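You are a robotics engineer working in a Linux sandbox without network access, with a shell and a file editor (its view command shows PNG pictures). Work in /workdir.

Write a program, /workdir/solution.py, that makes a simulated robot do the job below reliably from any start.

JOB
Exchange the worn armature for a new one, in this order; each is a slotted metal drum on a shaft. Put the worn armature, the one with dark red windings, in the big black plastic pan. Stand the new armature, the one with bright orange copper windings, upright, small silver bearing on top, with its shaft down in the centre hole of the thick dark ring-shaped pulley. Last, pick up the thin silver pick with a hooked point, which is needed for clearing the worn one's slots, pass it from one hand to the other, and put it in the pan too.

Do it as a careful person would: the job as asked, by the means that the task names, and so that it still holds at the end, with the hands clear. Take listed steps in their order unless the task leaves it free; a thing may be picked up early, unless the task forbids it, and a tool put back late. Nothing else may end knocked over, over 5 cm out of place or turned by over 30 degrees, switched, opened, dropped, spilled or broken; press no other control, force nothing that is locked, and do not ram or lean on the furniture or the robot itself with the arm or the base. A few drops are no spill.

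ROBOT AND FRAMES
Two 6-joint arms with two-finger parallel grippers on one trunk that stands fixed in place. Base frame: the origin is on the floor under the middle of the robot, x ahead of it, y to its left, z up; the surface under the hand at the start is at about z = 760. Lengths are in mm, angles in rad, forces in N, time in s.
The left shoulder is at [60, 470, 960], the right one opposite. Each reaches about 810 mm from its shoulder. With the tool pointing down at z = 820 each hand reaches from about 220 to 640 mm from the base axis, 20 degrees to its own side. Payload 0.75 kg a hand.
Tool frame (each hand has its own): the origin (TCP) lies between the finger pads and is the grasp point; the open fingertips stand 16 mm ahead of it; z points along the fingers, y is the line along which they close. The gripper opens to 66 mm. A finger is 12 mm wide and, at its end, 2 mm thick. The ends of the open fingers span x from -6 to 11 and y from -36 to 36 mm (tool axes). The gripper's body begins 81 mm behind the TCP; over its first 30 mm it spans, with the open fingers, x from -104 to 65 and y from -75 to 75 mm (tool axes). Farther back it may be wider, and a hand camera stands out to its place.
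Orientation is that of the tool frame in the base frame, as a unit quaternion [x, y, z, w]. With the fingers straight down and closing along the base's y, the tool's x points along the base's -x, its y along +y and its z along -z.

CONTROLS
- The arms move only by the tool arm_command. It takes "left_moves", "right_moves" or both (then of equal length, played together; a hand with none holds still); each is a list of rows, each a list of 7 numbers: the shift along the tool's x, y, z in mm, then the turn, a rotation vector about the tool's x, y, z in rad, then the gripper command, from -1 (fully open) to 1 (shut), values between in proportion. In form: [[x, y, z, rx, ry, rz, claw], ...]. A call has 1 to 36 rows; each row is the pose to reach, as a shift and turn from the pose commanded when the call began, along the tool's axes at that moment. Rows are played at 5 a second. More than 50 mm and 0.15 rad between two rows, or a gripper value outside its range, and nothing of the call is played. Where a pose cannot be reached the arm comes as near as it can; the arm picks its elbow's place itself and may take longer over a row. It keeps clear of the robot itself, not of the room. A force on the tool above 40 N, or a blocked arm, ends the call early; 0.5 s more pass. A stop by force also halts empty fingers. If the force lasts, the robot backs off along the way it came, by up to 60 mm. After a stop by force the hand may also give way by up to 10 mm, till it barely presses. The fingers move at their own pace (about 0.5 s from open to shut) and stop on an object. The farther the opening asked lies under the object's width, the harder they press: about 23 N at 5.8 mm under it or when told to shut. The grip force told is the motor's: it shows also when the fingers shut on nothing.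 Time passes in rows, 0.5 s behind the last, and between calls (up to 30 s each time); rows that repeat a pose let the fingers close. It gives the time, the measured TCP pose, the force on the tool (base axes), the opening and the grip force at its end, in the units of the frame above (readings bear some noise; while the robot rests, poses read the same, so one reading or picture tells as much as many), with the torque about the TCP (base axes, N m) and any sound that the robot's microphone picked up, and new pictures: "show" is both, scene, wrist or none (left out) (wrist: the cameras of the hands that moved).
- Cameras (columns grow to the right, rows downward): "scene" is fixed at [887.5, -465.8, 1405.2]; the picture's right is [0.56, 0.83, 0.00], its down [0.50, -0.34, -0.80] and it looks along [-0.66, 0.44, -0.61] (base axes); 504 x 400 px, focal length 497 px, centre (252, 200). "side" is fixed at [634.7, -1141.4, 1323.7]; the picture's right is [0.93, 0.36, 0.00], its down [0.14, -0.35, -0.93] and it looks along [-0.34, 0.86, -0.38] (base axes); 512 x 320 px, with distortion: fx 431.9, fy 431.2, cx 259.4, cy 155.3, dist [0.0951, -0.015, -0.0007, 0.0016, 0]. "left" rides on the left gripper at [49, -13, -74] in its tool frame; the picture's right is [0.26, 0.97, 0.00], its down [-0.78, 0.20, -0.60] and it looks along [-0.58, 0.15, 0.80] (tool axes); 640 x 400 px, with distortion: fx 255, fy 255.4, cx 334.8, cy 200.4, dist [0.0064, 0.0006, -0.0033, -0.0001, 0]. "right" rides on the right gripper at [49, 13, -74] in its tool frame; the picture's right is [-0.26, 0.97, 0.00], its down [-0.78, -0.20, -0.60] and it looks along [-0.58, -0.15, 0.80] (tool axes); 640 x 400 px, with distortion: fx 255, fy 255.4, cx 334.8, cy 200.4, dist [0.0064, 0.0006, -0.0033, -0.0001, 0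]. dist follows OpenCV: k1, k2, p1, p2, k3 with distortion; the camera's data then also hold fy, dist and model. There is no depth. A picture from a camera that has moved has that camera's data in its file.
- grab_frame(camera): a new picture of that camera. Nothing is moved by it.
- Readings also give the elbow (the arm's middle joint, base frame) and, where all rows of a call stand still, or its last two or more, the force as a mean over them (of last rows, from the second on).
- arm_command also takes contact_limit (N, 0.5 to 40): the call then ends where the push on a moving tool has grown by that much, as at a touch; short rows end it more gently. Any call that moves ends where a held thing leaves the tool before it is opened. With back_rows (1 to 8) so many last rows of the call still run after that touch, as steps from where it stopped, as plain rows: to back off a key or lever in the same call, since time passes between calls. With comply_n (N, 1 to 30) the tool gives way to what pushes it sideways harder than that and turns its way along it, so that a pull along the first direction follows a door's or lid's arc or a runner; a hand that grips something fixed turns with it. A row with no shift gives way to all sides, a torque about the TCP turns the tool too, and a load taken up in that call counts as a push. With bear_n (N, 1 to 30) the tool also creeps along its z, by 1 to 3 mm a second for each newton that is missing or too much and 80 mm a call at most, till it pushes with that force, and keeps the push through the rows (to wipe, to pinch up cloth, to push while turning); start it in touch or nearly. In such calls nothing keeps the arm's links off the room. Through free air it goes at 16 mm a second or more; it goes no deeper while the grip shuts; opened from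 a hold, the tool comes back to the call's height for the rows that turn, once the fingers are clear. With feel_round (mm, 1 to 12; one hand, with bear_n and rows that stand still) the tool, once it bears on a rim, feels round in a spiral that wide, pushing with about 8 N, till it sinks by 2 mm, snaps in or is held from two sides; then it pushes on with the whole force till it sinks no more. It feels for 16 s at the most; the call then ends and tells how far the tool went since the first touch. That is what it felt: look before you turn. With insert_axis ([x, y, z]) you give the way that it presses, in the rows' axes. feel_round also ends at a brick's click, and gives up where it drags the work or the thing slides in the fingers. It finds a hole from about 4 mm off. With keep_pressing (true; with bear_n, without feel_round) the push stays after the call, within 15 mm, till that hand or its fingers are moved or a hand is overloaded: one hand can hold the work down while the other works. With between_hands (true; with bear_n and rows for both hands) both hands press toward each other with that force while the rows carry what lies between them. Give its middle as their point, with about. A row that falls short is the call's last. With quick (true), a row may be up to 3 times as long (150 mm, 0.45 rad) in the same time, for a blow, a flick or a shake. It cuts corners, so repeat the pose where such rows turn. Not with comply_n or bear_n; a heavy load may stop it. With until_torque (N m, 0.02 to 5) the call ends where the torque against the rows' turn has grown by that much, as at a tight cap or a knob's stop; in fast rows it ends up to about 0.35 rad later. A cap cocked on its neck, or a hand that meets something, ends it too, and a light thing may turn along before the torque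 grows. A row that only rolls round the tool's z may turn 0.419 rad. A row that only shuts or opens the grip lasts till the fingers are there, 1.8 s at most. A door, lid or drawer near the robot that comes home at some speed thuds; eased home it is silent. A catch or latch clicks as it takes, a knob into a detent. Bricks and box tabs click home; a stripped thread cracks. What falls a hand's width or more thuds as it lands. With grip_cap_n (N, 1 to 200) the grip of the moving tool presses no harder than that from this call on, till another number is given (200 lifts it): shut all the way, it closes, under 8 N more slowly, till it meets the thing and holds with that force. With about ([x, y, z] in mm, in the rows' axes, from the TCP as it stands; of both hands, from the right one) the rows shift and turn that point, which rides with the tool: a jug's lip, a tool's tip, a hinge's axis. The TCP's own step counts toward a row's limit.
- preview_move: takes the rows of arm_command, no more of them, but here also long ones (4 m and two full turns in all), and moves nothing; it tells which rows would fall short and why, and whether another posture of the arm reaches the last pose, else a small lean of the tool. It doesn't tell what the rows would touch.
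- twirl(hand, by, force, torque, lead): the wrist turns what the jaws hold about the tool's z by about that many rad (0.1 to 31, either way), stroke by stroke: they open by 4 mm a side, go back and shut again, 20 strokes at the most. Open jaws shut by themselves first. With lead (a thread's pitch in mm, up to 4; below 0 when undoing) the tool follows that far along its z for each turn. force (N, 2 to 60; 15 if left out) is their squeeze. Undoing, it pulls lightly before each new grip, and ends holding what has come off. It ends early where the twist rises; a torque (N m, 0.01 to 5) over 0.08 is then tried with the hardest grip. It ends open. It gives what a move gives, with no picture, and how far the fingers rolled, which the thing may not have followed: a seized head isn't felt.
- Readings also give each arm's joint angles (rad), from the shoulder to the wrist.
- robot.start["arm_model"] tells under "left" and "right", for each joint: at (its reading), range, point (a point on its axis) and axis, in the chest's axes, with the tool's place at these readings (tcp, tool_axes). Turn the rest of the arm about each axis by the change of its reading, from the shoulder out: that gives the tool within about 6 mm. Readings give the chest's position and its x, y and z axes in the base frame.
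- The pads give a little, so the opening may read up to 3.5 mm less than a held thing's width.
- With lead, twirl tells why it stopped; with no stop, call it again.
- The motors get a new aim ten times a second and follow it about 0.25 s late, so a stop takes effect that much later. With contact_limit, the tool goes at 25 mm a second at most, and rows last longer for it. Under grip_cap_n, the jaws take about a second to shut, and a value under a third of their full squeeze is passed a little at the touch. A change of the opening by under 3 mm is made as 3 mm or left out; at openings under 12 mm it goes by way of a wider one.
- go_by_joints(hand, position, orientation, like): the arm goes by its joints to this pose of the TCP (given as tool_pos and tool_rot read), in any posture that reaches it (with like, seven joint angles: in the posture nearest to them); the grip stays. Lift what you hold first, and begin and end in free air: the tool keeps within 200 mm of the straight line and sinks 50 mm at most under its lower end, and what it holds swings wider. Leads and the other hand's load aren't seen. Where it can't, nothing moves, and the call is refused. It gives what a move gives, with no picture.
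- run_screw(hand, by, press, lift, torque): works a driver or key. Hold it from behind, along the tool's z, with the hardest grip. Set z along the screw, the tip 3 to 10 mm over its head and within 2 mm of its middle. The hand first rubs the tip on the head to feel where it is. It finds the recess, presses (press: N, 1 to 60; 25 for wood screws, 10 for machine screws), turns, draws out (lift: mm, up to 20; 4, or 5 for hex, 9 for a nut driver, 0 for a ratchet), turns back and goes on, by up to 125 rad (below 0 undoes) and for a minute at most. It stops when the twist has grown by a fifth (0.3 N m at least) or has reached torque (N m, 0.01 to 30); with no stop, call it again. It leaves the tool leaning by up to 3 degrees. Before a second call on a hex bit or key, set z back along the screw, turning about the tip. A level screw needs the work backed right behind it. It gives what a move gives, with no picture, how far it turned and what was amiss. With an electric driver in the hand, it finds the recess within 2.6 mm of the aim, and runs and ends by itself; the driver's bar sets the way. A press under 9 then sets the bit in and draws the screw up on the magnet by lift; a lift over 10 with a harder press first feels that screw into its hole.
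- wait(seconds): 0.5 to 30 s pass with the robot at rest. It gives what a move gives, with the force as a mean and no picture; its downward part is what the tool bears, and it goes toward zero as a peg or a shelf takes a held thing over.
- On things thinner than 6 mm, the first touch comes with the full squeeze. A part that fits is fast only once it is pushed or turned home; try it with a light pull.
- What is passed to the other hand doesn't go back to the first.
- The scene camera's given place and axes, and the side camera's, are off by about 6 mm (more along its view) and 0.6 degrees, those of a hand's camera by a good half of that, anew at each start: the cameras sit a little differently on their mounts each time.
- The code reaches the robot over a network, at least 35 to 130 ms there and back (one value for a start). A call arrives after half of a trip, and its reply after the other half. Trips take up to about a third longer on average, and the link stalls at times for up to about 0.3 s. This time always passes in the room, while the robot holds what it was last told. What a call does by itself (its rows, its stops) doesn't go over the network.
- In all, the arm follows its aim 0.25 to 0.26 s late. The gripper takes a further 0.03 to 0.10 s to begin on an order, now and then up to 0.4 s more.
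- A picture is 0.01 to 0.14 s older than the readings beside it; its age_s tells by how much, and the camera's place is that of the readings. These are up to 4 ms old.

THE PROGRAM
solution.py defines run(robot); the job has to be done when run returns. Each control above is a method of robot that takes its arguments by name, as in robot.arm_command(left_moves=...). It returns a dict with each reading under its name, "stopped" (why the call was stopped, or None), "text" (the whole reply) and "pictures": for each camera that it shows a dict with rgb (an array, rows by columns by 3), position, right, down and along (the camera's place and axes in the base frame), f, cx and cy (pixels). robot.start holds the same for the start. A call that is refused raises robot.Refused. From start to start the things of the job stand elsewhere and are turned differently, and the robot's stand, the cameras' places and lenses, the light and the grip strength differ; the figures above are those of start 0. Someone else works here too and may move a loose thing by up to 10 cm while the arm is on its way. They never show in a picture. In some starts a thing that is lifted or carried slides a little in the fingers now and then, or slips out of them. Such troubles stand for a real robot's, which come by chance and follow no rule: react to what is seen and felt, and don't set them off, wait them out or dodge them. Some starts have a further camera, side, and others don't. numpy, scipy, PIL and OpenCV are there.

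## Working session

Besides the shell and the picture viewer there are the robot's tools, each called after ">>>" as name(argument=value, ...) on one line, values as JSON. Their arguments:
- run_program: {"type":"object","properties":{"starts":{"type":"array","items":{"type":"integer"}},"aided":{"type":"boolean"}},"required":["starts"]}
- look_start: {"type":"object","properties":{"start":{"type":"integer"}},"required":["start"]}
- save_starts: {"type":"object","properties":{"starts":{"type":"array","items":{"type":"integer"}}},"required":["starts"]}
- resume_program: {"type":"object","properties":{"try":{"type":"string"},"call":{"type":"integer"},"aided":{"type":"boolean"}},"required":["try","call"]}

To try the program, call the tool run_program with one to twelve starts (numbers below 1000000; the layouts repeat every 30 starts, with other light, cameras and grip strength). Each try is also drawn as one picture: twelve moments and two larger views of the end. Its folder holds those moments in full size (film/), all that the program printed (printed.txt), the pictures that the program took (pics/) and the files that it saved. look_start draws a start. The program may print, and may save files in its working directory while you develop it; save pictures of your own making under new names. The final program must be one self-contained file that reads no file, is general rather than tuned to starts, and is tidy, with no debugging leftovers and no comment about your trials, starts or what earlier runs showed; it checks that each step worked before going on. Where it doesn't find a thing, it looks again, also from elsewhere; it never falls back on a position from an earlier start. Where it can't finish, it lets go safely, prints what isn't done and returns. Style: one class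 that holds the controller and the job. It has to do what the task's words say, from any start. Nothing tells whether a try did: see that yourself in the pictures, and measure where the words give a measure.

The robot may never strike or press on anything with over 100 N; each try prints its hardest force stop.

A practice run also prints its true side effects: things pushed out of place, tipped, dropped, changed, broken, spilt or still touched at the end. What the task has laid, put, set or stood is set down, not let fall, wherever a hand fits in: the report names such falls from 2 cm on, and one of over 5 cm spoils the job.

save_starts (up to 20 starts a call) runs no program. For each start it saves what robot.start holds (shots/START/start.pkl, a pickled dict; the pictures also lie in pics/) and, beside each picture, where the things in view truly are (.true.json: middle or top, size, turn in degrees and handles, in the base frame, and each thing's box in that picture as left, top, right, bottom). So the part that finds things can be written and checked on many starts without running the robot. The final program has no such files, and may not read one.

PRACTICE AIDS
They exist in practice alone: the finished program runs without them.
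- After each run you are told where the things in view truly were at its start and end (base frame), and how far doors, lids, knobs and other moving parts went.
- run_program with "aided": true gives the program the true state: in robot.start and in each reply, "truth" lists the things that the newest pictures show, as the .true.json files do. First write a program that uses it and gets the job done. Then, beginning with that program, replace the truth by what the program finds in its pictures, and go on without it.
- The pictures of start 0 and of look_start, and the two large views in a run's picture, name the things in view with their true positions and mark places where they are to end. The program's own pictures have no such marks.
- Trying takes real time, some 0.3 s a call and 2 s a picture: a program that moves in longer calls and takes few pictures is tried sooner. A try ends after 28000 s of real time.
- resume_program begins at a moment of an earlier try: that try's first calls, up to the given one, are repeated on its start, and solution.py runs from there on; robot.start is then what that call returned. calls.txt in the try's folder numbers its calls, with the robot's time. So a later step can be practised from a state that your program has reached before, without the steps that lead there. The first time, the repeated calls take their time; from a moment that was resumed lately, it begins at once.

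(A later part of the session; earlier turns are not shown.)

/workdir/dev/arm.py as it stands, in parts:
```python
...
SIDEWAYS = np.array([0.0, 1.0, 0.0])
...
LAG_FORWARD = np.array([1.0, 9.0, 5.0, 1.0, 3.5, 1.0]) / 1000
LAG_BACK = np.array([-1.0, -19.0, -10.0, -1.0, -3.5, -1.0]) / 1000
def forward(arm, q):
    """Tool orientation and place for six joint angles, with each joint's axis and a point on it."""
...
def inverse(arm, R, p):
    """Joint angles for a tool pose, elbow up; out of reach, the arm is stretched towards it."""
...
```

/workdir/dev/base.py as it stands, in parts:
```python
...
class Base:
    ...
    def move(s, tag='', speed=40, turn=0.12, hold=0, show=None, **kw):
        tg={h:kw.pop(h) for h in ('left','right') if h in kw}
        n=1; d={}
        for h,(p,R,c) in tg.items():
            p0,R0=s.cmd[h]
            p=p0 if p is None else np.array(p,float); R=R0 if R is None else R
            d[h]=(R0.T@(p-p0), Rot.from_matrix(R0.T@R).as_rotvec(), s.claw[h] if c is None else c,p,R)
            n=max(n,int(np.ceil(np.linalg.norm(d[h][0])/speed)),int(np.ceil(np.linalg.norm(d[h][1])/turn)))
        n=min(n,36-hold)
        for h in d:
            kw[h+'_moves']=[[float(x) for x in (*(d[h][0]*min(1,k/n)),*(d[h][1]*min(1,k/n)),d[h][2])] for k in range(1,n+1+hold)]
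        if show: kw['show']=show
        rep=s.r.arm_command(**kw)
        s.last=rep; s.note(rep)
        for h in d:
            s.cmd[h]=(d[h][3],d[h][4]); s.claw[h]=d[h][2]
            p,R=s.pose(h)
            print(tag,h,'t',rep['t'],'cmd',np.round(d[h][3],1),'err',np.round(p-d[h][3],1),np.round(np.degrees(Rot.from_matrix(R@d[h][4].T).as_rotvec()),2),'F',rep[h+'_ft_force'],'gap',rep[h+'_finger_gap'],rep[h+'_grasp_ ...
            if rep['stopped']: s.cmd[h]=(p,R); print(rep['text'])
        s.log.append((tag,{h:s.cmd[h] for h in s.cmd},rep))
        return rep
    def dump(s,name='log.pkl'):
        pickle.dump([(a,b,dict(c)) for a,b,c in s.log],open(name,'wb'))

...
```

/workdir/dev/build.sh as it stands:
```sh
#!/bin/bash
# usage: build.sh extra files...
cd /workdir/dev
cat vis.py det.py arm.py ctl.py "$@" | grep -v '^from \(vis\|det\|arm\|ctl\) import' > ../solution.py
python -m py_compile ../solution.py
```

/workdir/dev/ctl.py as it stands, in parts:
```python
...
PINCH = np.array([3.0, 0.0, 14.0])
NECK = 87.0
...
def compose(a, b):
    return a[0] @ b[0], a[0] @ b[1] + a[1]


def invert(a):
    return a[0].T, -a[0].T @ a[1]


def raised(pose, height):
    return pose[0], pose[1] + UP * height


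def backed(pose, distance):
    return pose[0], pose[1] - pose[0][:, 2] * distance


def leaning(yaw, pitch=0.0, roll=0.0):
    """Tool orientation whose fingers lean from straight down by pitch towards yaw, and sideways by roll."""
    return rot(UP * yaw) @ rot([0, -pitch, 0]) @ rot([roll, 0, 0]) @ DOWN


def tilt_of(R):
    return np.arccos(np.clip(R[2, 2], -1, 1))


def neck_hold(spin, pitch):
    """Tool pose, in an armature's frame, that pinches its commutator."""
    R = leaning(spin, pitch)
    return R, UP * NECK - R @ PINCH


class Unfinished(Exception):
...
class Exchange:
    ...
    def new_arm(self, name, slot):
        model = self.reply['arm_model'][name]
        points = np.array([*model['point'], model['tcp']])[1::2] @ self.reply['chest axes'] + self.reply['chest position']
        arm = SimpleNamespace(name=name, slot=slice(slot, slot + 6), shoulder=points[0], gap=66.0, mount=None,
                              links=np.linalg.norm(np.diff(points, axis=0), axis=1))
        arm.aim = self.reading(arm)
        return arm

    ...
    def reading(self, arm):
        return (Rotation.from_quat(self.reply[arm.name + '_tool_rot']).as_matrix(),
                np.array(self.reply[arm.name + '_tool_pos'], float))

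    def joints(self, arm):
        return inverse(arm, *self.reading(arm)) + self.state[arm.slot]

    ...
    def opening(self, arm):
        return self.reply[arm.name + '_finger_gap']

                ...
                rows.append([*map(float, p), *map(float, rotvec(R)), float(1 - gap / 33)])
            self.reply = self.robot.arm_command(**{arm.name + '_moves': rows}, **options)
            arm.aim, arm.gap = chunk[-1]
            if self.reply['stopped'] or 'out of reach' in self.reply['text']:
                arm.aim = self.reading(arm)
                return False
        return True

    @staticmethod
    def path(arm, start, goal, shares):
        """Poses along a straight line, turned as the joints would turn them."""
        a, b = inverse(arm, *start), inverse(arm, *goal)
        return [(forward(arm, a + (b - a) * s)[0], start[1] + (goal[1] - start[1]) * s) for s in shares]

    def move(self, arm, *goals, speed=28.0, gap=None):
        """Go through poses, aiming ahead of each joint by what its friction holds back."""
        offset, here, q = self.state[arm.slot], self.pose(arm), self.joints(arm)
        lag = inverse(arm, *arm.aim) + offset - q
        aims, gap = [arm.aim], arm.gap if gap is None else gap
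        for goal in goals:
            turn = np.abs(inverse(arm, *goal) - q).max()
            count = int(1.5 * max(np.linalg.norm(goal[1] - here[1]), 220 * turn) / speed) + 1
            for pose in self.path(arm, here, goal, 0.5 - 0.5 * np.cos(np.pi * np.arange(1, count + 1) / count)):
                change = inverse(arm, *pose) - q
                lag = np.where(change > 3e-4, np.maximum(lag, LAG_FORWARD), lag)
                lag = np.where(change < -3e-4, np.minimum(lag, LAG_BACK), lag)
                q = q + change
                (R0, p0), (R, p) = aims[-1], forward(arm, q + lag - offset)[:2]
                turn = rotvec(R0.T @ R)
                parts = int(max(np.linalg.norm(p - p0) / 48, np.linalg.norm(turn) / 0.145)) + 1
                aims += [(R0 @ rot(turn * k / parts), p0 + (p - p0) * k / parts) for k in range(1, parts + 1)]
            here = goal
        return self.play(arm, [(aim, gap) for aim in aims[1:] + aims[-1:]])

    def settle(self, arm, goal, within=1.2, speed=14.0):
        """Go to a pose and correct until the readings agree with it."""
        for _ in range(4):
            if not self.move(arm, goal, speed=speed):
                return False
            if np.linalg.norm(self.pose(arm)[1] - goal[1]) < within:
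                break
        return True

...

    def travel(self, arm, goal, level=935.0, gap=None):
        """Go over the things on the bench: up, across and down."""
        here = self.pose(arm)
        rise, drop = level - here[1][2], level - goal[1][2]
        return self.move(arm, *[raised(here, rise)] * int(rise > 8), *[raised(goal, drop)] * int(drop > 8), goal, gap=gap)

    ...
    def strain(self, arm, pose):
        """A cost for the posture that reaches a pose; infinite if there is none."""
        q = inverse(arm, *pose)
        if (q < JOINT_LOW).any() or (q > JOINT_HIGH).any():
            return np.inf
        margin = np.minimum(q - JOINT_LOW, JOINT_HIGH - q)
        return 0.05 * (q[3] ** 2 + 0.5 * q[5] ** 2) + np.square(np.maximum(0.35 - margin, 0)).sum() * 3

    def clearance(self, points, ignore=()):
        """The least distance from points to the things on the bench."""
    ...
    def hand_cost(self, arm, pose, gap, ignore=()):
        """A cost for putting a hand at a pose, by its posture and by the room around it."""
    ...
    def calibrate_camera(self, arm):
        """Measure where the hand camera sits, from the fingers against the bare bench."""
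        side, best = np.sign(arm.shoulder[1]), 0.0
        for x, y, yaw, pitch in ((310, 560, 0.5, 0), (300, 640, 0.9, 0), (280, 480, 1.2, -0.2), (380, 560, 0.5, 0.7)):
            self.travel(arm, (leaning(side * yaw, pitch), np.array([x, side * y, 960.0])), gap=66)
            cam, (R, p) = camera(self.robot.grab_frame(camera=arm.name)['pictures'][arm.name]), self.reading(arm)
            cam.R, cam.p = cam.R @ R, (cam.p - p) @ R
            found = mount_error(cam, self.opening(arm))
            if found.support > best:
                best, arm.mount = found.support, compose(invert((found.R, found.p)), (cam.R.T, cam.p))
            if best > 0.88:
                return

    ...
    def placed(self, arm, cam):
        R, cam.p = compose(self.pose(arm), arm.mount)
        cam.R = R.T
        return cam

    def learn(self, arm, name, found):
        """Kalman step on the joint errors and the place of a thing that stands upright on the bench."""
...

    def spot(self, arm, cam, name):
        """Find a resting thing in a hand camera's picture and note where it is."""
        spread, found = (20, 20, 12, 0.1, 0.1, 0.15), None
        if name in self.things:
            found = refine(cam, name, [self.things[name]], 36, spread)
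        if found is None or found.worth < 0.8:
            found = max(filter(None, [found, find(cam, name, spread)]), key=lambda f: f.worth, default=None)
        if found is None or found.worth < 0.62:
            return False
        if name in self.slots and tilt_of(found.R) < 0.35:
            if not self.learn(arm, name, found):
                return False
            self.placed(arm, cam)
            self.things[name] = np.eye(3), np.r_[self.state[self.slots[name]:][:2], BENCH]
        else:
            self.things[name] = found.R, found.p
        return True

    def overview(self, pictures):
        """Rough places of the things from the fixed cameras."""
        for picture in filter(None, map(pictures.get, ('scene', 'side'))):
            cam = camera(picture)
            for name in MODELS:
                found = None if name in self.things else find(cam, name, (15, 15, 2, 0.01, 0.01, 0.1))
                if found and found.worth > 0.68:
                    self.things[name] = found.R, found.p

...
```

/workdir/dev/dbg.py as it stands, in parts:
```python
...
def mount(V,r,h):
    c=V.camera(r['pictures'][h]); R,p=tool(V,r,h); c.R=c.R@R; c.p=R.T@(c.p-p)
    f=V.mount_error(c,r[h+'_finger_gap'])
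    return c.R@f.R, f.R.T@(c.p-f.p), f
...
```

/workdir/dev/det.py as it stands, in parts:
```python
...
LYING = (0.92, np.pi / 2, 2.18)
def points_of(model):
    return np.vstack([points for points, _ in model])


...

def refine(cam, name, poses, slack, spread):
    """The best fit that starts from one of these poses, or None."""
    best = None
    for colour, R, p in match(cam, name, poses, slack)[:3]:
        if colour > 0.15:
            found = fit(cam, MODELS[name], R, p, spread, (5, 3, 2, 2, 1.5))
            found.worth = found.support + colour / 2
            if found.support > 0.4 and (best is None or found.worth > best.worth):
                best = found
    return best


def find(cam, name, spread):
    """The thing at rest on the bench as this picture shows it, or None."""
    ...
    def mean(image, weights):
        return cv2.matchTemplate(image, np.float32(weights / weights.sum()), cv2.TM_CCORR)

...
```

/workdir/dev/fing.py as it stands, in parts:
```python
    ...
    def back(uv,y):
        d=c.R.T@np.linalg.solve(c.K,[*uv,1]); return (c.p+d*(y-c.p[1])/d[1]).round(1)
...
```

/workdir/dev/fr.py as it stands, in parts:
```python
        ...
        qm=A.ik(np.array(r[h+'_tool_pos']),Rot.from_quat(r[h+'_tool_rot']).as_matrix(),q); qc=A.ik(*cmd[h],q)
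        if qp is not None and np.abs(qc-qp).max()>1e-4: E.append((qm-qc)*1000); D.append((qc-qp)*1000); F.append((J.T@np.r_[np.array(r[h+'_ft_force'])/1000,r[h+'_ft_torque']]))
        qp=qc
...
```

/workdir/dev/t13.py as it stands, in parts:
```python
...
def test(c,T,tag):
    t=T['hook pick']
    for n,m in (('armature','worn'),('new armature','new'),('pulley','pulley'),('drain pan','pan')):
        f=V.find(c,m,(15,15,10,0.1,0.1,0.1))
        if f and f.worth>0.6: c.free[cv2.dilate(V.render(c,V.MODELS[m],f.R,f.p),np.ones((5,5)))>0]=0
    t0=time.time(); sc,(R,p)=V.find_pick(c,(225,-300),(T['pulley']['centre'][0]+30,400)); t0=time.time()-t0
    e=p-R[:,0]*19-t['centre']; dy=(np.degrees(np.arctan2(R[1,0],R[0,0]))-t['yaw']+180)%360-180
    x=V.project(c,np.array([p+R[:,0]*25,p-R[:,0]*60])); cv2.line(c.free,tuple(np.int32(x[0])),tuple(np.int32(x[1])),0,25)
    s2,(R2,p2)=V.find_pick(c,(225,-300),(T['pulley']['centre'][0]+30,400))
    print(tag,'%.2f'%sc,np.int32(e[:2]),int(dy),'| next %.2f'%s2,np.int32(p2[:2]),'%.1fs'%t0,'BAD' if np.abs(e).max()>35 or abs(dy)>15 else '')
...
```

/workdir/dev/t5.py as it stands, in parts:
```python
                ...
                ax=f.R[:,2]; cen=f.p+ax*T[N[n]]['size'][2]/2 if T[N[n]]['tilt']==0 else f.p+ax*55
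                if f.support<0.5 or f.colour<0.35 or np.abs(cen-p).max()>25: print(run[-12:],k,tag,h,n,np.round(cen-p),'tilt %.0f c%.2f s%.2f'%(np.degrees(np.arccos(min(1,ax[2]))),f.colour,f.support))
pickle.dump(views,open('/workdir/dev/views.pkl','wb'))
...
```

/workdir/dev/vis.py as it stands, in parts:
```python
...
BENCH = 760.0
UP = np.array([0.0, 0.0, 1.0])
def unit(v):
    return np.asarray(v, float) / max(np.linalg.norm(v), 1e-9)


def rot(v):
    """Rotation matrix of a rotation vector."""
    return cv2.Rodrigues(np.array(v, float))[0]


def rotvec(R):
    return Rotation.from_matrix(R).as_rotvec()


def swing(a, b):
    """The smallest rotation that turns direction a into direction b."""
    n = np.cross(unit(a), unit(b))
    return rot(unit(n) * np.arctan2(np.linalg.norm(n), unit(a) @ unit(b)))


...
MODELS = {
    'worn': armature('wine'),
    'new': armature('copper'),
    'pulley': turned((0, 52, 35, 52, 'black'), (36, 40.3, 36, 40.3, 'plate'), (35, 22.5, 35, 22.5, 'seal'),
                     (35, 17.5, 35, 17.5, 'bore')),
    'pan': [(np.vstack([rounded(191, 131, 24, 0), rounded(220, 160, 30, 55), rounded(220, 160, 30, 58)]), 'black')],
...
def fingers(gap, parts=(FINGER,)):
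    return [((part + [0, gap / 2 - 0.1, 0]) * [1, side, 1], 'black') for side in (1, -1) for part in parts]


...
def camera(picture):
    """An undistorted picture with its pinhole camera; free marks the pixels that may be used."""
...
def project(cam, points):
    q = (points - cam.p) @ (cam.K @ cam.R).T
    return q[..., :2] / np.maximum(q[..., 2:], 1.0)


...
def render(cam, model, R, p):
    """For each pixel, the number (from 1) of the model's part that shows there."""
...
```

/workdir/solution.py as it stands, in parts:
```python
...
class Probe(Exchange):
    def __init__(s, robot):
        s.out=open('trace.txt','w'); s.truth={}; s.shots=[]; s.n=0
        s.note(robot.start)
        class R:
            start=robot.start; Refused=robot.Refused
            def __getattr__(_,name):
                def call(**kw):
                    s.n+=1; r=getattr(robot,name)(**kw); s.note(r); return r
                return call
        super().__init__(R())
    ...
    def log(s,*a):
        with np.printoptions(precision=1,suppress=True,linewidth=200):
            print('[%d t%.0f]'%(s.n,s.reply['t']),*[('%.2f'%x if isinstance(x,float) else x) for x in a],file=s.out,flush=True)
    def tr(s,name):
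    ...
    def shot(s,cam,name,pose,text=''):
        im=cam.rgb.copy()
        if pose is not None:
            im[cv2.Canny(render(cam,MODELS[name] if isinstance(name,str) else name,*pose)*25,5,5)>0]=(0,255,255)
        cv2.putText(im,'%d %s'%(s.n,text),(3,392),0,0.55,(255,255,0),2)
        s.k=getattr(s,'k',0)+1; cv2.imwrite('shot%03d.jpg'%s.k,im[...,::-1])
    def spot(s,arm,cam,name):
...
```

```bash
cd /workdir/dev; python - <<'E'
s=open('ctl.py').read()
a=s.index('    def spot(self')
s=s[:a]
s=s.replace("gap=66.0, mount=None,","gap=66.0, mount=None, held=None,")
s=s.replace("def settle(self, arm, goal, within=1.2, speed=14.0):","def settle(self, arm, goal, within=2.0, speed=14.0):")
s=s.replace("""                lag = np.where(change > 3e-4, np.maximum(lag, LAG_FORWARD), lag)
                lag = np.where(change < -3e-4, np.minimum(lag, LAG_BACK), lag)
""","""                _, p, axes, points = forward(arm, q)
                sag = np.cross(axes, p - points)[:, 2] * LOAD_SAG * (arm.held in ARMATURES)
                lag = np.where(change > 3e-4, np.maximum(lag, LAG_FORWARD + sag), lag)
                lag = np.where(change < -3e-4, np.minimum(lag, LAG_BACK + sag), lag)
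""")
s=s.replace("PINCH = ","ARMATURES = ('worn', 'new')\nLOAD_SAG = np.array([0, 2.5, 3.0, 3.0, 3.0, 0]) * 1e-5\nPAN_FLOOR = BENCH + 3\nPINCH = ")
s=s.replace("""    def travel(self, arm, goal""",'''    def touch_down(self, arm, goal, press):
        """Lower onto a surface that should stop the hand at goal, until the arm gives way by press."""
        self.settle(arm, raised(goal, 8))
        target = raised(goal, -press - 2)
        for _ in range(3):
            self.move(arm, target, speed=5)
            if self.pose(arm)[1][2] - target[1][2] > 0.6 * press:
                break
            target = raised(self.pose(arm), -press)

    def travel(self, arm, goal''')
s+='''    def spot(self, arm, name, cam=None):
        """Find a resting thing in a hand camera's picture and note where it is."""
        cam = cam or self.view(arm)
        if name == 'pick':
            return self.spot_pick(cam, 0.5)
        spread, found = (20, 20, 12, 0.1, 0.1, 0.15), None
        if name in self.things:
            found = refine(cam, name, [self.things[name]], 36, spread)
        if found is None or found.worth < 0.8:
            found = max(filter(None, [found, find(cam, name, spread)]), key=lambda f: f.worth, default=None)
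        if found is None or found.worth < 0.62:
            return False
        if name in self.slots and tilt_of(found.R) < 0.35 and self.learn(arm, name, found):
            self.placed(arm, cam)
            self.things[name] = np.eye(3), np.r_[self.state[self.slots[name]:][:2], BENCH]
        elif name == 'pan':
            self.things[name] = rot(UP * heading(found.R[:, 0])), np.r_[found.p[:2], BENCH]
        elif tilt_of(found.R) < 0.35 or name == 'pulley':
            self.things[name] = np.eye(3), found.p
        else:
            self.things[name] = rot(UP * heading(found.R[:, 2])) @ rot(SIDEWAYS * tilt_of(found.R)), found.p
        return True

    def spot_pick(self, cam, needed):
        """Find the pick on the bare part of the bench and note where it is."""
        for name in MODELS.keys() & self.things.keys():
            cam.free[cv2.dilate(render(cam, MODELS[name], *self.things[name]), np.ones((5, 5))) > 0] = 0
        areas = [((215, -520), (self.things['pulley'][1][0] + 35, 520))]
        if 'pick' in self.things:
            areas.insert(0, (self.things['pick'][1][:2] - 40, self.things['pick'][1][:2] + 40))
        for low, high in areas:
            score, pose = find_pick(cam, low, high)
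            if score > needed:
                self.things['pick'] = pose
                return True
        return False

    def overview(self, *names):
        """Rough places of things from the fixed cameras."""
        for name in names:
            self.things.pop(name, None)
        for source in ('scene', 'side'):
            missing = [name for name in names if name not in self.things]
            if missing and source in self.robot.start['pictures']:
                cam = camera(self.robot.grab_frame(camera=source)['pictures'][source])
                for name in missing:
                    if name == 'pick':
                        self.spot_pick(cam, 0.42)
                    elif (found := find(cam, name, (15, 15, 2, 0.01, 0.01, 0.1))) and found.worth > 0.68:
                        self.things[name] = found.R, found.p

    def look_at(self, arm, place, distance, yaw=0.0):
        """Bring a place into the clear part of a hand camera's picture."""
        options = []
        for pitch in np.arange(-0.3, 0.95, 0.1):
            for turn in np.arange(-0.9, 1, 0.3):
                R = leaning(0.6 * heading(place - arm.shoulder) + yaw + turn, pitch)
                pose = R, place - R @ (arm.mount[1] + unit([-0.2, 0.05 * np.sign(arm.shoulder[1]), 1]) * distance)
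                pose = raised(pose, max(925 - pose[1][2], 0))
                options.append((self.strain(arm, pose) + pitch ** 2 + turn ** 2, pose))
        pose = cheapest(options)
        if pose:
            self.travel(arm, pose)
        return self.view(arm)

    def middle(self, name):
        R, p = self.things[name]
        return p + R[:, 2] * {'pick': 0, 'pulley': 30}.get(name, 55)

    def locate(self, arm, name, yaw=0.0):
        """Look at a thing where it was, else where the fixed cameras see it, else all along the bench."""
        distance = {'pan': 350, 'pick': 235}.get(name, 250)
        for fresh in (False, True):
            if fresh:
                self.overview(name)
            if name in self.things:
                cam = self.look_at(arm, self.middle(name), distance, yaw + 0.5 * fresh)
                if self.spot(arm, name, cam):
                    return cam
        self.things.pop(name, None)
        for x, y in ((330, 150), (330, -50), (450, 0), (450, 200), (360, 380), (340, 560)):
            cam = self.look_at(arm, np.array([x, y * np.sign(arm.shoulder[1]), BENCH + 20]), 340)
            if self.spot(arm, name, cam):
                return self.look_again(arm, name, distance) or cam
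        raise Unfinished(f'the {LABELS[name]} was not found')

    def look_again(self, arm, name, distance):
        cam = self.look_at(arm, self.middle(name), distance)
        return cam if self.spot(arm, name, cam) else None

    def survey(self, arm, name):
        """Look at the pulley and an armature from two sides, which also calibrates the arm."""
        for yaw in (-0.6, 0.6):
            seen = [thing for thing in ('pulley', name) if thing in self.things]
            if seen:
                cam = self.look_at(arm, np.mean([self.middle(thing) for thing in seen], axis=0), 300, yaw)
                for thing in ('pulley', name):
                    self.spot(arm, thing, cam)
        self.locate(arm, 'pulley')

    def park(self, arm):
        self.travel(arm, (leaning(0), np.array([320, 430 * np.sign(arm.shoulder[1]), 1000.0])))
'''
s=s.replace('''    @staticmethod
    def bearing(arm, place):
        return np.arctan2(*(place - arm.shoulder)[1::-1])

''','')
s=s.replace('''def tilt_of(R):''','''def heading(v):
    return np.arctan2(v[1], v[0])


def cheapest(options):
    """The choice of the cheapest (cost, choice) pair, or None if none is possible."""
    cost, choice = min(options, key=lambda option: option[0], default=(np.inf, None))
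    return choice if cost < np.inf else None


def pivoted(pose, angle):
    """A pose in the tool frame, turned about the line that joins the fingertips."""
    R = rot(SIDEWAYS * angle)
    return compose((R, PINCH - R @ PINCH), pose)


def tilt_of(R):''')
s=s.replace("ARMATURES = ","LABELS = {'worn': 'worn armature', 'new': 'new armature', 'pulley': 'pulley', 'pan': 'pan', 'pick': 'pick'}\nARMATURES = ")
open('ctl.py','w').write(s)
E
cat > job.py <<'E'

    # Armatures

    def plan_hold(self, arm, name):
        """The tool pose, in the armature's frame, from which to pinch its commutator."""
        thing, options = self.things[name], []
        if tilt_of(thing[0]) < 0.35:
            for pitch in np.arange(-0.1, 0.85, 0.1):
                later = self.plan_seat(arm, invert(neck_hold(0, pitch)), 0, (0,))[0] if name == 'new' else 0
                options += [(later + (pitch - 0.15) ** 2, neck_hold(heading(thing[1] - arm.shoulder) + turn, pitch))
                            for turn in np.arange(-1.5, 1.6, 0.25)]
        else:
            options = [(max(abs(pitch) - 1, 0) * 3 + 6 * turn ** 2, neck_hold(spin + turn, pitch)) for spin in (0, np.pi)
                       for turn in (0, -0.25, 0.25) for pitch in np.arange(-1.5, 1.51, 0.075)]
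        return cheapest([(cost + self.hand_cost(arm, compose(thing, hold), 44, [name])
                          + self.hand_cost(arm, backed(compose(thing, hold), 75), 44), hold) for cost, hold in options])

    def approach(self, arm, name, hold, stages, gap):
        """Close in on a hold, looking again at each stage; False if the thing is no longer where it was."""
        self.travel(arm, backed(compose(self.things[name], hold), stages[0]), gap=gap)
        for distance in stages[1:]:
            before = self.things[name]
            if not self.spot(arm, name) or displaced(before, self.things[name]):
                self.move(arm, backed(self.pose(arm), 30))
                return False
            if distance is not None:
                self.settle(arm, backed(compose(self.things[name], hold), distance))
        return True

    def measure_held(self, arm):
        """Update how the held armature sits in the hand; False if it is not seen there."""
        cam, tool = self.view(arm), self.pose(arm)
        cam.R, cam.p = arm.mount[0].T, arm.mount[1]
        axis = tool[0] @ arm.grasp[0][:, 2]
        swing_down = np.arctan2(np.cross(axis, UP) @ tool[0][:, 1], axis[2])
        poses = [pivoted(arm.grasp, angle) for angle in np.r_[0, swing_down + np.arange(-0.6, 0.61, 0.1)]]
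        found = refine(cam, arm.held, poses, 10, (5, 2, 6, 0.05, 0.2, 0.05), 0.28)
        if found:
            arm.grasp = swing(UP, found.R[:, 2] * [1, 0.5, 1]), found.p
            arm.grasp = arm.grasp[0], found.p + NECK * (found.R[:, 2] - arm.grasp[0][:, 2])
        return bool(found)

    def holding(self, arm):
        """Whether the fingers still have something between them."""
        if arm.held and self.opening(arm) < (1.5 if arm.held == 'pick' else 6):
            self.things[arm.held] = compose(self.pose(arm), arm.grasp)
            arm.held = None
        return bool(arm.held)

    def take_armature(self, arm, name):
        """Pick up an armature, standing or lying, so that it hangs shaft down."""
        self.locate(arm, name)
        hold = self.plan_hold(arm, name)
        if hold is None:
            raise Unfinished(f'the {LABELS[name]} lies where the hand cannot take it')
        if not self.approach(arm, name, hold, (80, 35, 0, None), 44):
            return False
        self.settle(arm, compose(self.things[name], hold))
        self.grip(arm, 36, 30, 26, 0, 0)
        if not 18 < self.opening(arm) < 31:
            self.let_go(arm, 50)
            return False
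        arm.held, arm.grasp = name, compose(invert(self.pose(arm)), self.things.pop(name))
        R, p = self.pose(arm)
        self.move(arm, (R, np.r_[p[:2], BENCH + NECK + 30 - (R @ PINCH)[2]]), speed=10)
        return self.holding(arm) and (self.measure_held(arm) or self.holding(arm))

    def let_go(self, arm, gap):
        """Open the fingers gently and draw them straight back."""
        start = self.opening(arm)
        self.grip(arm, start + 3, gap, gap)
        if arm.held:
            self.things[arm.held], arm.held = compose(self.pose(arm), arm.grasp), None
        self.move(arm, backed(self.pose(arm), 60), speed=16)

    def held_points(self, arm, tool):
        R, p = compose(tool, arm.grasp)
        return points_of(MODELS[arm.held])[::4] @ R.T + p

    def carry(self, arm, goal):
        """Take the held armature to a pose on the lowest level that clears what is in between."""
        here = self.pose(arm)
        lowest = self.held_points(arm, here)[:, 2].min() - BENCH
        for level in (40, 62, 85, 115, 145):
            start = raised(here, max(level - lowest, 0))
            end = raised(goal, max(level + BENCH - self.held_points(arm, goal)[:, 2].min(), 0))
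            route = self.path(arm, start, end, np.linspace(0.1, 1, 10))
            if min(self.clearance(self.held_points(arm, pose)) for pose in route) > 20:
                break
        self.move(arm, start, end, goal, speed=18)
        return self.holding(arm)

    def plan_laying(self, arm):
        """Tool poses for setting the worn armature's tip on the pan's floor and for lowering it on its side."""
        (R, p), options = self.things['pan'], []
        for yaw in np.arange(24) * np.pi / 12:
            for side in (1, -1):
                for along in (-45, -30, 30, 45):
                    frame = rot(UP * yaw)
                    tip = p + R[:, 0] * along + frame[:, 0] * side * 43 + UP * (PAN_FLOOR + 3 - BENCH)
                    slanted, lying = (frame @ rot(SIDEWAYS * -side * angle) for angle in (0.28, LYING[0]))
                    first = compose((slanted, tip), invert(self.square(arm.grasp)))
                    last = first[0], first[1] + (lying[:, 2] - slanted[:, 2]) * NECK
                    cost = self.strain(arm, raised(first, 80)) + self.hand_cost(arm, first, 26) + self.hand_cost(arm, last, 44)
                    if cost < np.inf:
                        room = min(self.clearance(points_of(MODELS['worn'])[::4] @ Q.T + tip) for Q in (slanted, lying))
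                        options.append((cost + (max(16 - room, 0) / 5) ** 2 + 0.3 * tilt_of(-first[0]) ** 2, (first, last)))
        return cheapest(options)

    @staticmethod
    def square(grasp):
        """An armature's pose in the hand, spun about its own axis so that its y is the closing line."""
        z = grasp[0][:, 2]
        x = unit(np.cross(SIDEWAYS, z))
        return np.c_[x, np.cross(z, x), z], grasp[1]

    def in_pan(self, place):
        R, p = self.things['pan']
        return (np.abs((place - p) @ R) < [105, 75, 62]).all()

    def bin_worn(self):
        arm = self.right
        self.locate(arm, 'pan')
        if not self.take_armature(arm, 'worn'):
            return False
        plan = self.plan_laying(arm)
        if not self.carry(arm, raised(plan[0], 80)):
            return False
        self.measure_held(arm)
        first, last = self.plan_laying(arm)
        self.move(arm, raised(first, 80), speed=18)
        self.touch_down(arm, first, 7)
        middle = first[0], (first[1] + last[1]) / 2 + UP * 4
        self.move(arm, middle, raised(last, -4), speed=8)
        arm.grasp = compose(invert(last), (swing(UP, last[1] + last[0] @ PINCH - compose(first, arm.grasp)[1]), compose(first, arm.grasp)[1]))
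        self.let_go(arm, 44)
        self.locate(arm, 'worn')
        return self.in_pan(self.middle('worn'))

    def plan_seat(self, arm, grasp, height, slants=(0, -0.1, 0.1, -0.2, 0.2)):
        """Cost and tool pose for the new armature's shaft in the pulley's hole, or that much above."""
        place, options = self.things['pulley'][1] + UP * 19, []
        for slant in slants:
            for turn in np.arange(-1.2, 1.3, 0.15):
                R = rot(UP * (heading(place - arm.shoulder) + turn)) @ rot(SIDEWAYS * slant)
                tool = compose((R, place - R[:, 2] * 17), invert(self.square(grasp)))
                cost = self.hand_cost(arm, tool, 44) + self.strain(arm, raised(tool, 65))
                options.append((cost + 30 * slant ** 2, raised(tool, height)))
        return min(options, key=lambda option: option[0])

    def seat_new(self):
        arm = self.left
        if not self.take_armature(arm, 'new'):
            return False
        cost, above = self.plan_seat(arm, arm.grasp, 58)
        if not self.carry(arm, above):
            return False
        self.measure_held(arm)
        cost, goal = self.plan_seat(arm, arm.grasp, 0)
        self.settle(arm, raised(goal, 48))
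        self.measure_held(arm)
        self.touch_down(arm, goal, 8)
        self.let_go(arm, 44)
        self.locate(arm, 'new')
        R, p = self.things['new']
        return tilt_of(R) < 0.2 and np.linalg.norm((p - self.things['pulley'][1])[:2]) < 14

    # The pick

    def plan_pinch(self, arm):
        """The tool pose, in the pick's frame, that takes one end of its handle and leaves the other free."""
        options = []
        for yaw, along in ((0, 15), (np.pi, -15)):
            for pitch in np.arange(-0.6, 0.65, 0.1):
                for roll in np.arange(-0.35, 0.36, 0.07):
                    R = leaning(yaw, pitch, roll)
                    tips = np.vstack([part[:4] for part, _ in fingers(9)]) - [3, 0, 16]
                    hold = R, np.array([along, 0, -3.5 - (tips @ R[2]).min()]) - R @ [3, 0, 16]
                    hold = R, hold[1] - R[:, 2] * [1, 1, 0] * ((hold[1] + R @ [3, 0, 16])[2] / R[2, 2])
                    pose = compose(self.things['pick'], hold)
                    options.append((self.hand_cost(arm, pose, 22) + self.hand_cost(arm, backed(pose, 70), 22)
                                    + 2 * pitch ** 2 + 8 * roll ** 2, hold))
        return cheapest(options)

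    def take_pick(self, arm):
        self.locate(arm, 'pick')
        hold = self.plan_pinch(arm)
        if hold is None:
            raise Unfinished('the pick lies where the hand cannot take it')
        if not self.approach(arm, 'pick', hold, (80, 25, None), 26):
            return False
        self.touch_down(arm, compose(self.things['pick'], hold), 4)
        self.grip(arm, 16, 9, 0, 0)
        arm.held, arm.grasp = 'pick', invert(hold)
        del self.things['pick']
        self.move(arm, backed(self.pose(arm), 50), speed=14)
        if self.holding(arm):
            return True
        self.grip(arm, 40)
        return False

    def plan_meeting(self):
        """Poses of the giving and the taking hand, with the pick level between them."""
        giver, taker, options = self.left, self.right, []
        R, p = giver.grasp
        free = np.sign(R[0, 0])
        along = R[:, 0] * free
        frame = np.c_[along, SIDEWAYS, np.cross(along, SIDEWAYS)], p + along * 14
        for z in (900, 930, 960, 990):
            for y in (-60, 0, 60):
                for lean in (1.0, 1.15, 1.3):
                    place = np.array([305.0, y, z])
                    give = compose((leaning(0, 0, -lean), place), invert(frame))
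                    Q = leaning(0, 0, 1.85 - lean)
                    take = Q, place - Q @ [3, 0, 7]
                    cost = self.hand_cost(giver, give, 8) + self.hand_cost(taker, take, 30) + self.strain(taker, backed(take, 70))
                    options.append((cost + (z - 900) / 200 + (lean - 1.15) ** 2, (give, take)))
        return cheapest(options)

    def pass_pick(self):
        giver, taker = self.left, self.right
        give, take = self.plan_meeting()
        self.travel(giver, give, 960)
        self.settle(giver, give)
        if not self.holding(giver):
            return False
        take = compose(compose(self.pose(giver), invert(give)), take)
        self.travel(taker, backed(take, 70), 1000, gap=30)
        for distance in (30, 0):
            self.settle(taker, backed(take, distance))
            self.view(taker)
        self.grip(taker, 18, 9, 0, 0)
        taker.held, taker.grasp = 'pick', compose(invert(take), compose(give, giver.grasp))
        if not self.holding(taker):
            self.let_go(taker, 30)
            return False
        giver.held = None
        self.let_go(giver, 26)
        self.park(giver)
        return self.holding(taker)

    def lay_pick(self, arm):
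        (R, p), options = self.things['pan'], []
        rod = np.linspace([-63, 0, 0], [26, 0, 0], 8) @ arm.grasp[0].T + arm.grasp[1]
        for yaw in np.arange(-6, 7) * np.pi / 12:
            for x in range(-75, 76, 15):
                for y in range(-45, 46, 15):
                    Q = leaning(yaw)
                    place = p + R @ [x, y, 0] - Q @ rod.mean(axis=0)
                    pose = Q, np.r_[place[:2], PAN_FLOOR + 16]
                    room = self.clearance(rod @ Q.T + pose[1])
                    if room > 4 and all(self.in_pan(end) for end in rod[[0, -1]] @ Q.T + pose[1]):
                        options.append((self.hand_cost(arm, pose, 20) + (max(25 - room, 0) / 12) ** 2, pose))
        pose = cheapest(options)
        self.travel(arm, raised(pose, 100), 900)
        if not self.holding(arm):
            return False
        self.touch_down(arm, pose, 3)
        self.let_go(arm, 18)
        return True

    def run(self):
        self.overview('worn', 'new', 'pulley', 'pan')
        for arm in (self.left, self.right):
            self.calibrate_camera(arm)
        self.survey(self.right, 'worn')
        print('worn', any(self.bin_worn() for _ in range(3)))
        self.park(self.right)
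        self.survey(self.left, 'new')
        print('new', any(self.seat_new() for _ in range(3)))
        print('pick', any(self.take_pick(self.left) for _ in range(3)) and self.pass_pick() and self.lay_pick(self.right))
        self.park(self.right)

E
python - <<'E'
s=open('/workdir/dev/ctl.py').read()
s=s.replace('''def tilt_of(R):''','''def displaced(a, b):
    """Whether two poses of a thing differ by more than a second look could explain."""
    return np.linalg.norm(a[1] - b[1]) > 18 or np.linalg.norm(rotvec(a[0].T @ b[0])) > 0.35


def tilt_of(R):''')
open('/workdir/dev/ctl.py','w').write(s)
s=open('/workdir/dev/det.py').read()
s=s.replace("def refine(cam, name, poses, slack, spread):","def refine(cam, name, poses, slack, spread, needed=0.4):").replace("found.support > 0.4 and","found.support > needed and")
open('/workdir/dev/det.py','w').write(s)
E
cat > probe.py <<'E'
import pickle as _pk
_fit_log=[]
class Probe(Exchange):
    def __init__(s, robot):
        s.out=open('trace.txt','w'); s.truth={}; s.n=0; s.k=0
        s.note(robot.start)
        class R:
            start=robot.start; Refused=robot.Refused
            def __getattr__(_,name):
                def call(**kw):
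                    s.n+=1; r=getattr(robot,name)(**kw); s.note(r); s.raw=r; return r
                return call
        super().__init__(R())
    def note(s,r):
        for t in r.get('truth') or []: s.truth[t['name']]=t
    def log(s,*a):
        with np.printoptions(precision=1,suppress=True,linewidth=200):
            print('[%d t%.0f]'%(s.n,s.reply['t']),*[('%.2f'%x if isinstance(x,float) else x) for x in a],file=s.out,flush=True)
    def tr(s,name):
        t=s.truth.get({'worn':'armature','new':'new armature','pulley':'pulley','pan':'drain pan','pick':'hook pick'}[name])
        return 'true %s tilt %s yaw %s'%(np.int32(t['centre']),t['tilt'],t['yaw']) if t else ''
    def move(s,arm,*g,**k):
        q0=s.joints(arm); ok=super().move(arm,*g,**k); R,p=s.pose(arm)
        lag=(inverse(arm,*arm.aim)-inverse(arm,*s.reading(arm)))*1e3
        _,_,ax,pt=forward(arm,s.joints(arm))
        with open('lags.txt','a') as f: print(arm.name,arm.held,*(s.joints(arm)-(inverse(arm,*g[-2]) if len(g)>1 else q0))*1e3,*lag,*np.cross(ax,p-pt)[:,2],k.get('speed',28),file=f)
        s.log(' move',arm.name[0],np.int32(g[-1][1]),'err',p-g[-1][1],'%.1f'%np.degrees(np.linalg.norm(rotvec(R@g[-1][0].T))),'F',np.int32(s.reply[arm.name+'_ft_force']),'gap',s.opening(arm),'' if ok else 'STOP '+str(s.reply['stopped'] or s.reply['text'][:200]))
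        return ok
    def grip(s,arm,*g,**k):
        ok=super().grip(arm,*g,**k); s.log(' grip',arm.name[0],np.int32(g),k or '','gap',s.opening(arm),s.reply[arm.name+'_grasp_force'],s.reply['stopped'] or ''); return ok
    def view(s,arm):
        c=super().view(arm); s.cam=c; pic=dict(s.raw['pictures'][arm.name]); pic['rgb']=cv2.imencode('.png',pic['rgb'])[1]
        _pk.dump(dict(pic=pic,R=c.R,p=c.p,free=np.packbits(c.free),things=s.things,truth=s.truth,tool=s.pose(arm),mount=arm.mount,held=arm.held,grasp=getattr(arm,'grasp',None),gap=s.opening(arm),
            other=[(s.pose(a),s.opening(a),getattr(a,'grasp',None)) for a in (s.left,s.right) if a is not arm][0]),open('cam%03d.pkl'%s.n,'wb'))
        return c
    def shot(s,cam,name,pose,text=''):
        im=cam.rgb.copy()
        if pose is not None:
            if name=='pick':
                for a,b in (([25.5,0,0],[-25.5,0,0]),([-25.5,-5,0],[-25.5,5,0]),([-50,0,0],[-56,0,0])): cv2.line(im,*[tuple(np.int32(project(cam,pose[0]@x+pose[1])+.5)) for x in (a,b)],(0,255,255))
            else: im[cv2.Canny(render(cam,MODELS[name] if isinstance(name,str) else name,*pose)*25,5,5)>0]=(0,255,255)
        cv2.putText(im,'%d %s'%(s.n,text),(3,im.shape[0]-8),0,0.8,(255,255,0),2)
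        s.k+=1; cv2.imwrite('shot%03d.jpg'%s.k,im[...,::-1])
    def spot(s,arm,name,cam=None):
        _fit_log.clear(); cam=cam or s.view(arm); ok=super().spot(arm,name,cam); t=s.things.get(name)
        s.log('spot#%d'%(s.k+1),arm.name[0],name,ok,t and s.middle(name),t and 'tilt %d az %d'%(np.degrees(tilt_of(t[0])),np.degrees(heading(t[0][:,0] if tilt_of(t[0])<0.3 else t[0][:,2]))),' '.join(_fit_log),s.tr(name),'off',np.degrees(s.state[arm.slot]))
        s.shot(cam,name,t,'%s %s'%(name,ok)); return ok
    def measure_held(s,arm):
        _fit_log.clear(); ok=super().measure_held(arm); R,p=arm.grasp; ax=R[:,2]; W=compose(s.pose(arm),arm.grasp)
        s.log('HELD#%d'%(s.k+1),ok,'neck',p+ax*NECK,'pitch %.0f roll %.1f'%(np.degrees(np.arctan2(-ax[0],-ax[2])),np.degrees(np.arcsin(ax[1]))),'c',W[1]+55*W[0][:,2],'tilt %.0f'%np.degrees(tilt_of(W[0])),' '.join(_fit_log),s.tr(arm.held))
        s.shot(s.cam,arm.held,arm.grasp,'held %s'%ok); return ok
def _wrap(name):
    f=getattr(Exchange,name)
    def g(s,*a,**k):
        s.log('>>',name,*[x.name if hasattr(x,'name') else x for x in a if isinstance(x,str) or hasattr(x,'name')]); r=f(s,*a,**k)
        if isinstance(r,(bool,np.bool_)): s.log('<<',name,r)
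        return r
    setattr(Probe,name,g)
for _n in [n for n in vars(Exchange) if n.split('_')[0] in ('bin','seat','take','pass','lay','carry','touch','let','overview','survey','locate','fetch','rehang','drag')]: _wrap(_n)
_refine,_find_pick=refine,find_pick
def refine(*a,**k):
    f=_refine(*a,**k); _fit_log.append('(s%.2f w%.2f)'%(f.support,f.worth) if f else '(-)'); return f
def find_pick(*a,**k):
    f=_find_pick(*a,**k); _fit_log.append('(%.2f)'%f[0]); return f
def run(robot):
    Probe(robot).run()
E
./build.sh job.py probe.py
```

```text
(no output)
```

>>> run_program(starts=[3], aided=true)

```text
start 3: the program ran to its end; ended at 156 s after 90 calls; force stops 0; side effects: none; picture: runs/007_start3/film.png
truly, at the start (base frame, mm): armature middle [503.0, -97.0, 815.0], turned 54.0 degrees; drain pan middle [408.0, -324.0, 789.0], turned 149.0 degrees; new armature middle [366.0, 290.0, 815.0], turned -51.0 degrees; pulley bore top [470.0, 50.0, 763.0], turned -90.0 degrees; hook pick middle [318.0, 79.0, 764.0], turned -71.0 degrees; armature bearing middle [503.0, -97.0, 859.0], turned to -0.0 degrees (shut 0.0, open 360.0); scorched slot wedge middle [475.0, -117.0, 829.0], turned 54.0 degrees; new armature bearing middle [366.0, 290.0, 859.0], turned to -0.0 degrees (shut 0.0, open 360.0); scorched slot wedge middle [503.0, -132.0, 829.0], turned 54.0 degrees; pulley middle [470.0, 50.0, 778.0], turned -90.0 degrees; pulley bearing middle [470.0, 50.0, 781.0], turned to -0.0 degrees (shut 0.0, open 360.0); compressor shaft middle [626.0, 204.0, 878.0], turned to -0.0 degrees (shut 0.0, open 360.0); socket wrench middle [584.0, 100.0, 768.0], turned 4.0 degrees; compressor middle [630.0, 211.0, 820.0], turned -90.0 degrees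; screwdriver middle [720.0, -201.0, 778.0], turned 17.0 degrees; extension bar middle [664.0, -56.0, 770.0], turned -164.0 degrees
truly, at the end (base frame, mm): armature middle [416.0, -344.0, 801.0], turned 42.0 degrees; drain pan middle [408.0, -324.0, 789.0], turned 149.0 degrees; new armature middle [469.0, 52.0, 818.0], turned -69.0 degrees; pulley bore top [470.0, 50.0, 763.0], turned -90.0 degrees; hook pick middle [318.0, 79.0, 764.0], turned -71.0 degrees; new armature bearing middle [469.0, 52.0, 862.0], turned to 0.0 degrees (shut 0.0, open 360.0); pulley middle [470.0, 50.0, 778.0], turned -90.0 degrees; pulley bearing middle [470.0, 50.0, 781.0], turned to -0.0 degrees (shut 0.0, open 360.0); slot wedge middle [395.0, -339.0, 828.0], turned 42.0 degrees; slot wedge middle [400.0, -320.0, 820.0], turned 42.0 degrees; armature bearing middle [451.0, -344.0, 828.0], turned to 0.0 degrees (shut 0.0, open 360.0); slot wedge middle [405.0, -313.0, 814.0], turned 42.0 degrees; slot wedge middle [412.0, -310.0, 805.0], turned 42.0 degrees; socket wrench middle [584.0, 100.0, 768.0], turned 4.0 degrees; compressor shaft middle [626.0, 204.0, 878.0], turned to -0.0 degrees (shut 0.0, open 360.0); compressor middle [630.0, 211.0, 820.0], turned -90.0 degrees
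truly, parts that move: armature bearing turns from 0 (shut) to 360 (open) degrees: -0 at the start, -0 to -0 on the way, 0 at the end; new armature bearing turns from 0 (shut) to 360 (open) degrees: -0 at the start, -0 to -0 on the way, 0 at the end; pulley bearing turns from 0 (shut) to 360 (open) degrees: -0 at the start, -0 to -0 on the way, -0 at the end; compressor shaft turns from 0 (shut) to 360 (open) degrees: -0 at the start, -0 to -0 on the way, -0 at the end; long nose pliers handle turns from 0 (shut) to 32 (open) degrees: 0 at the start, 0 to 0 on the way, 0 at the end
worn True
new True
pick False
```

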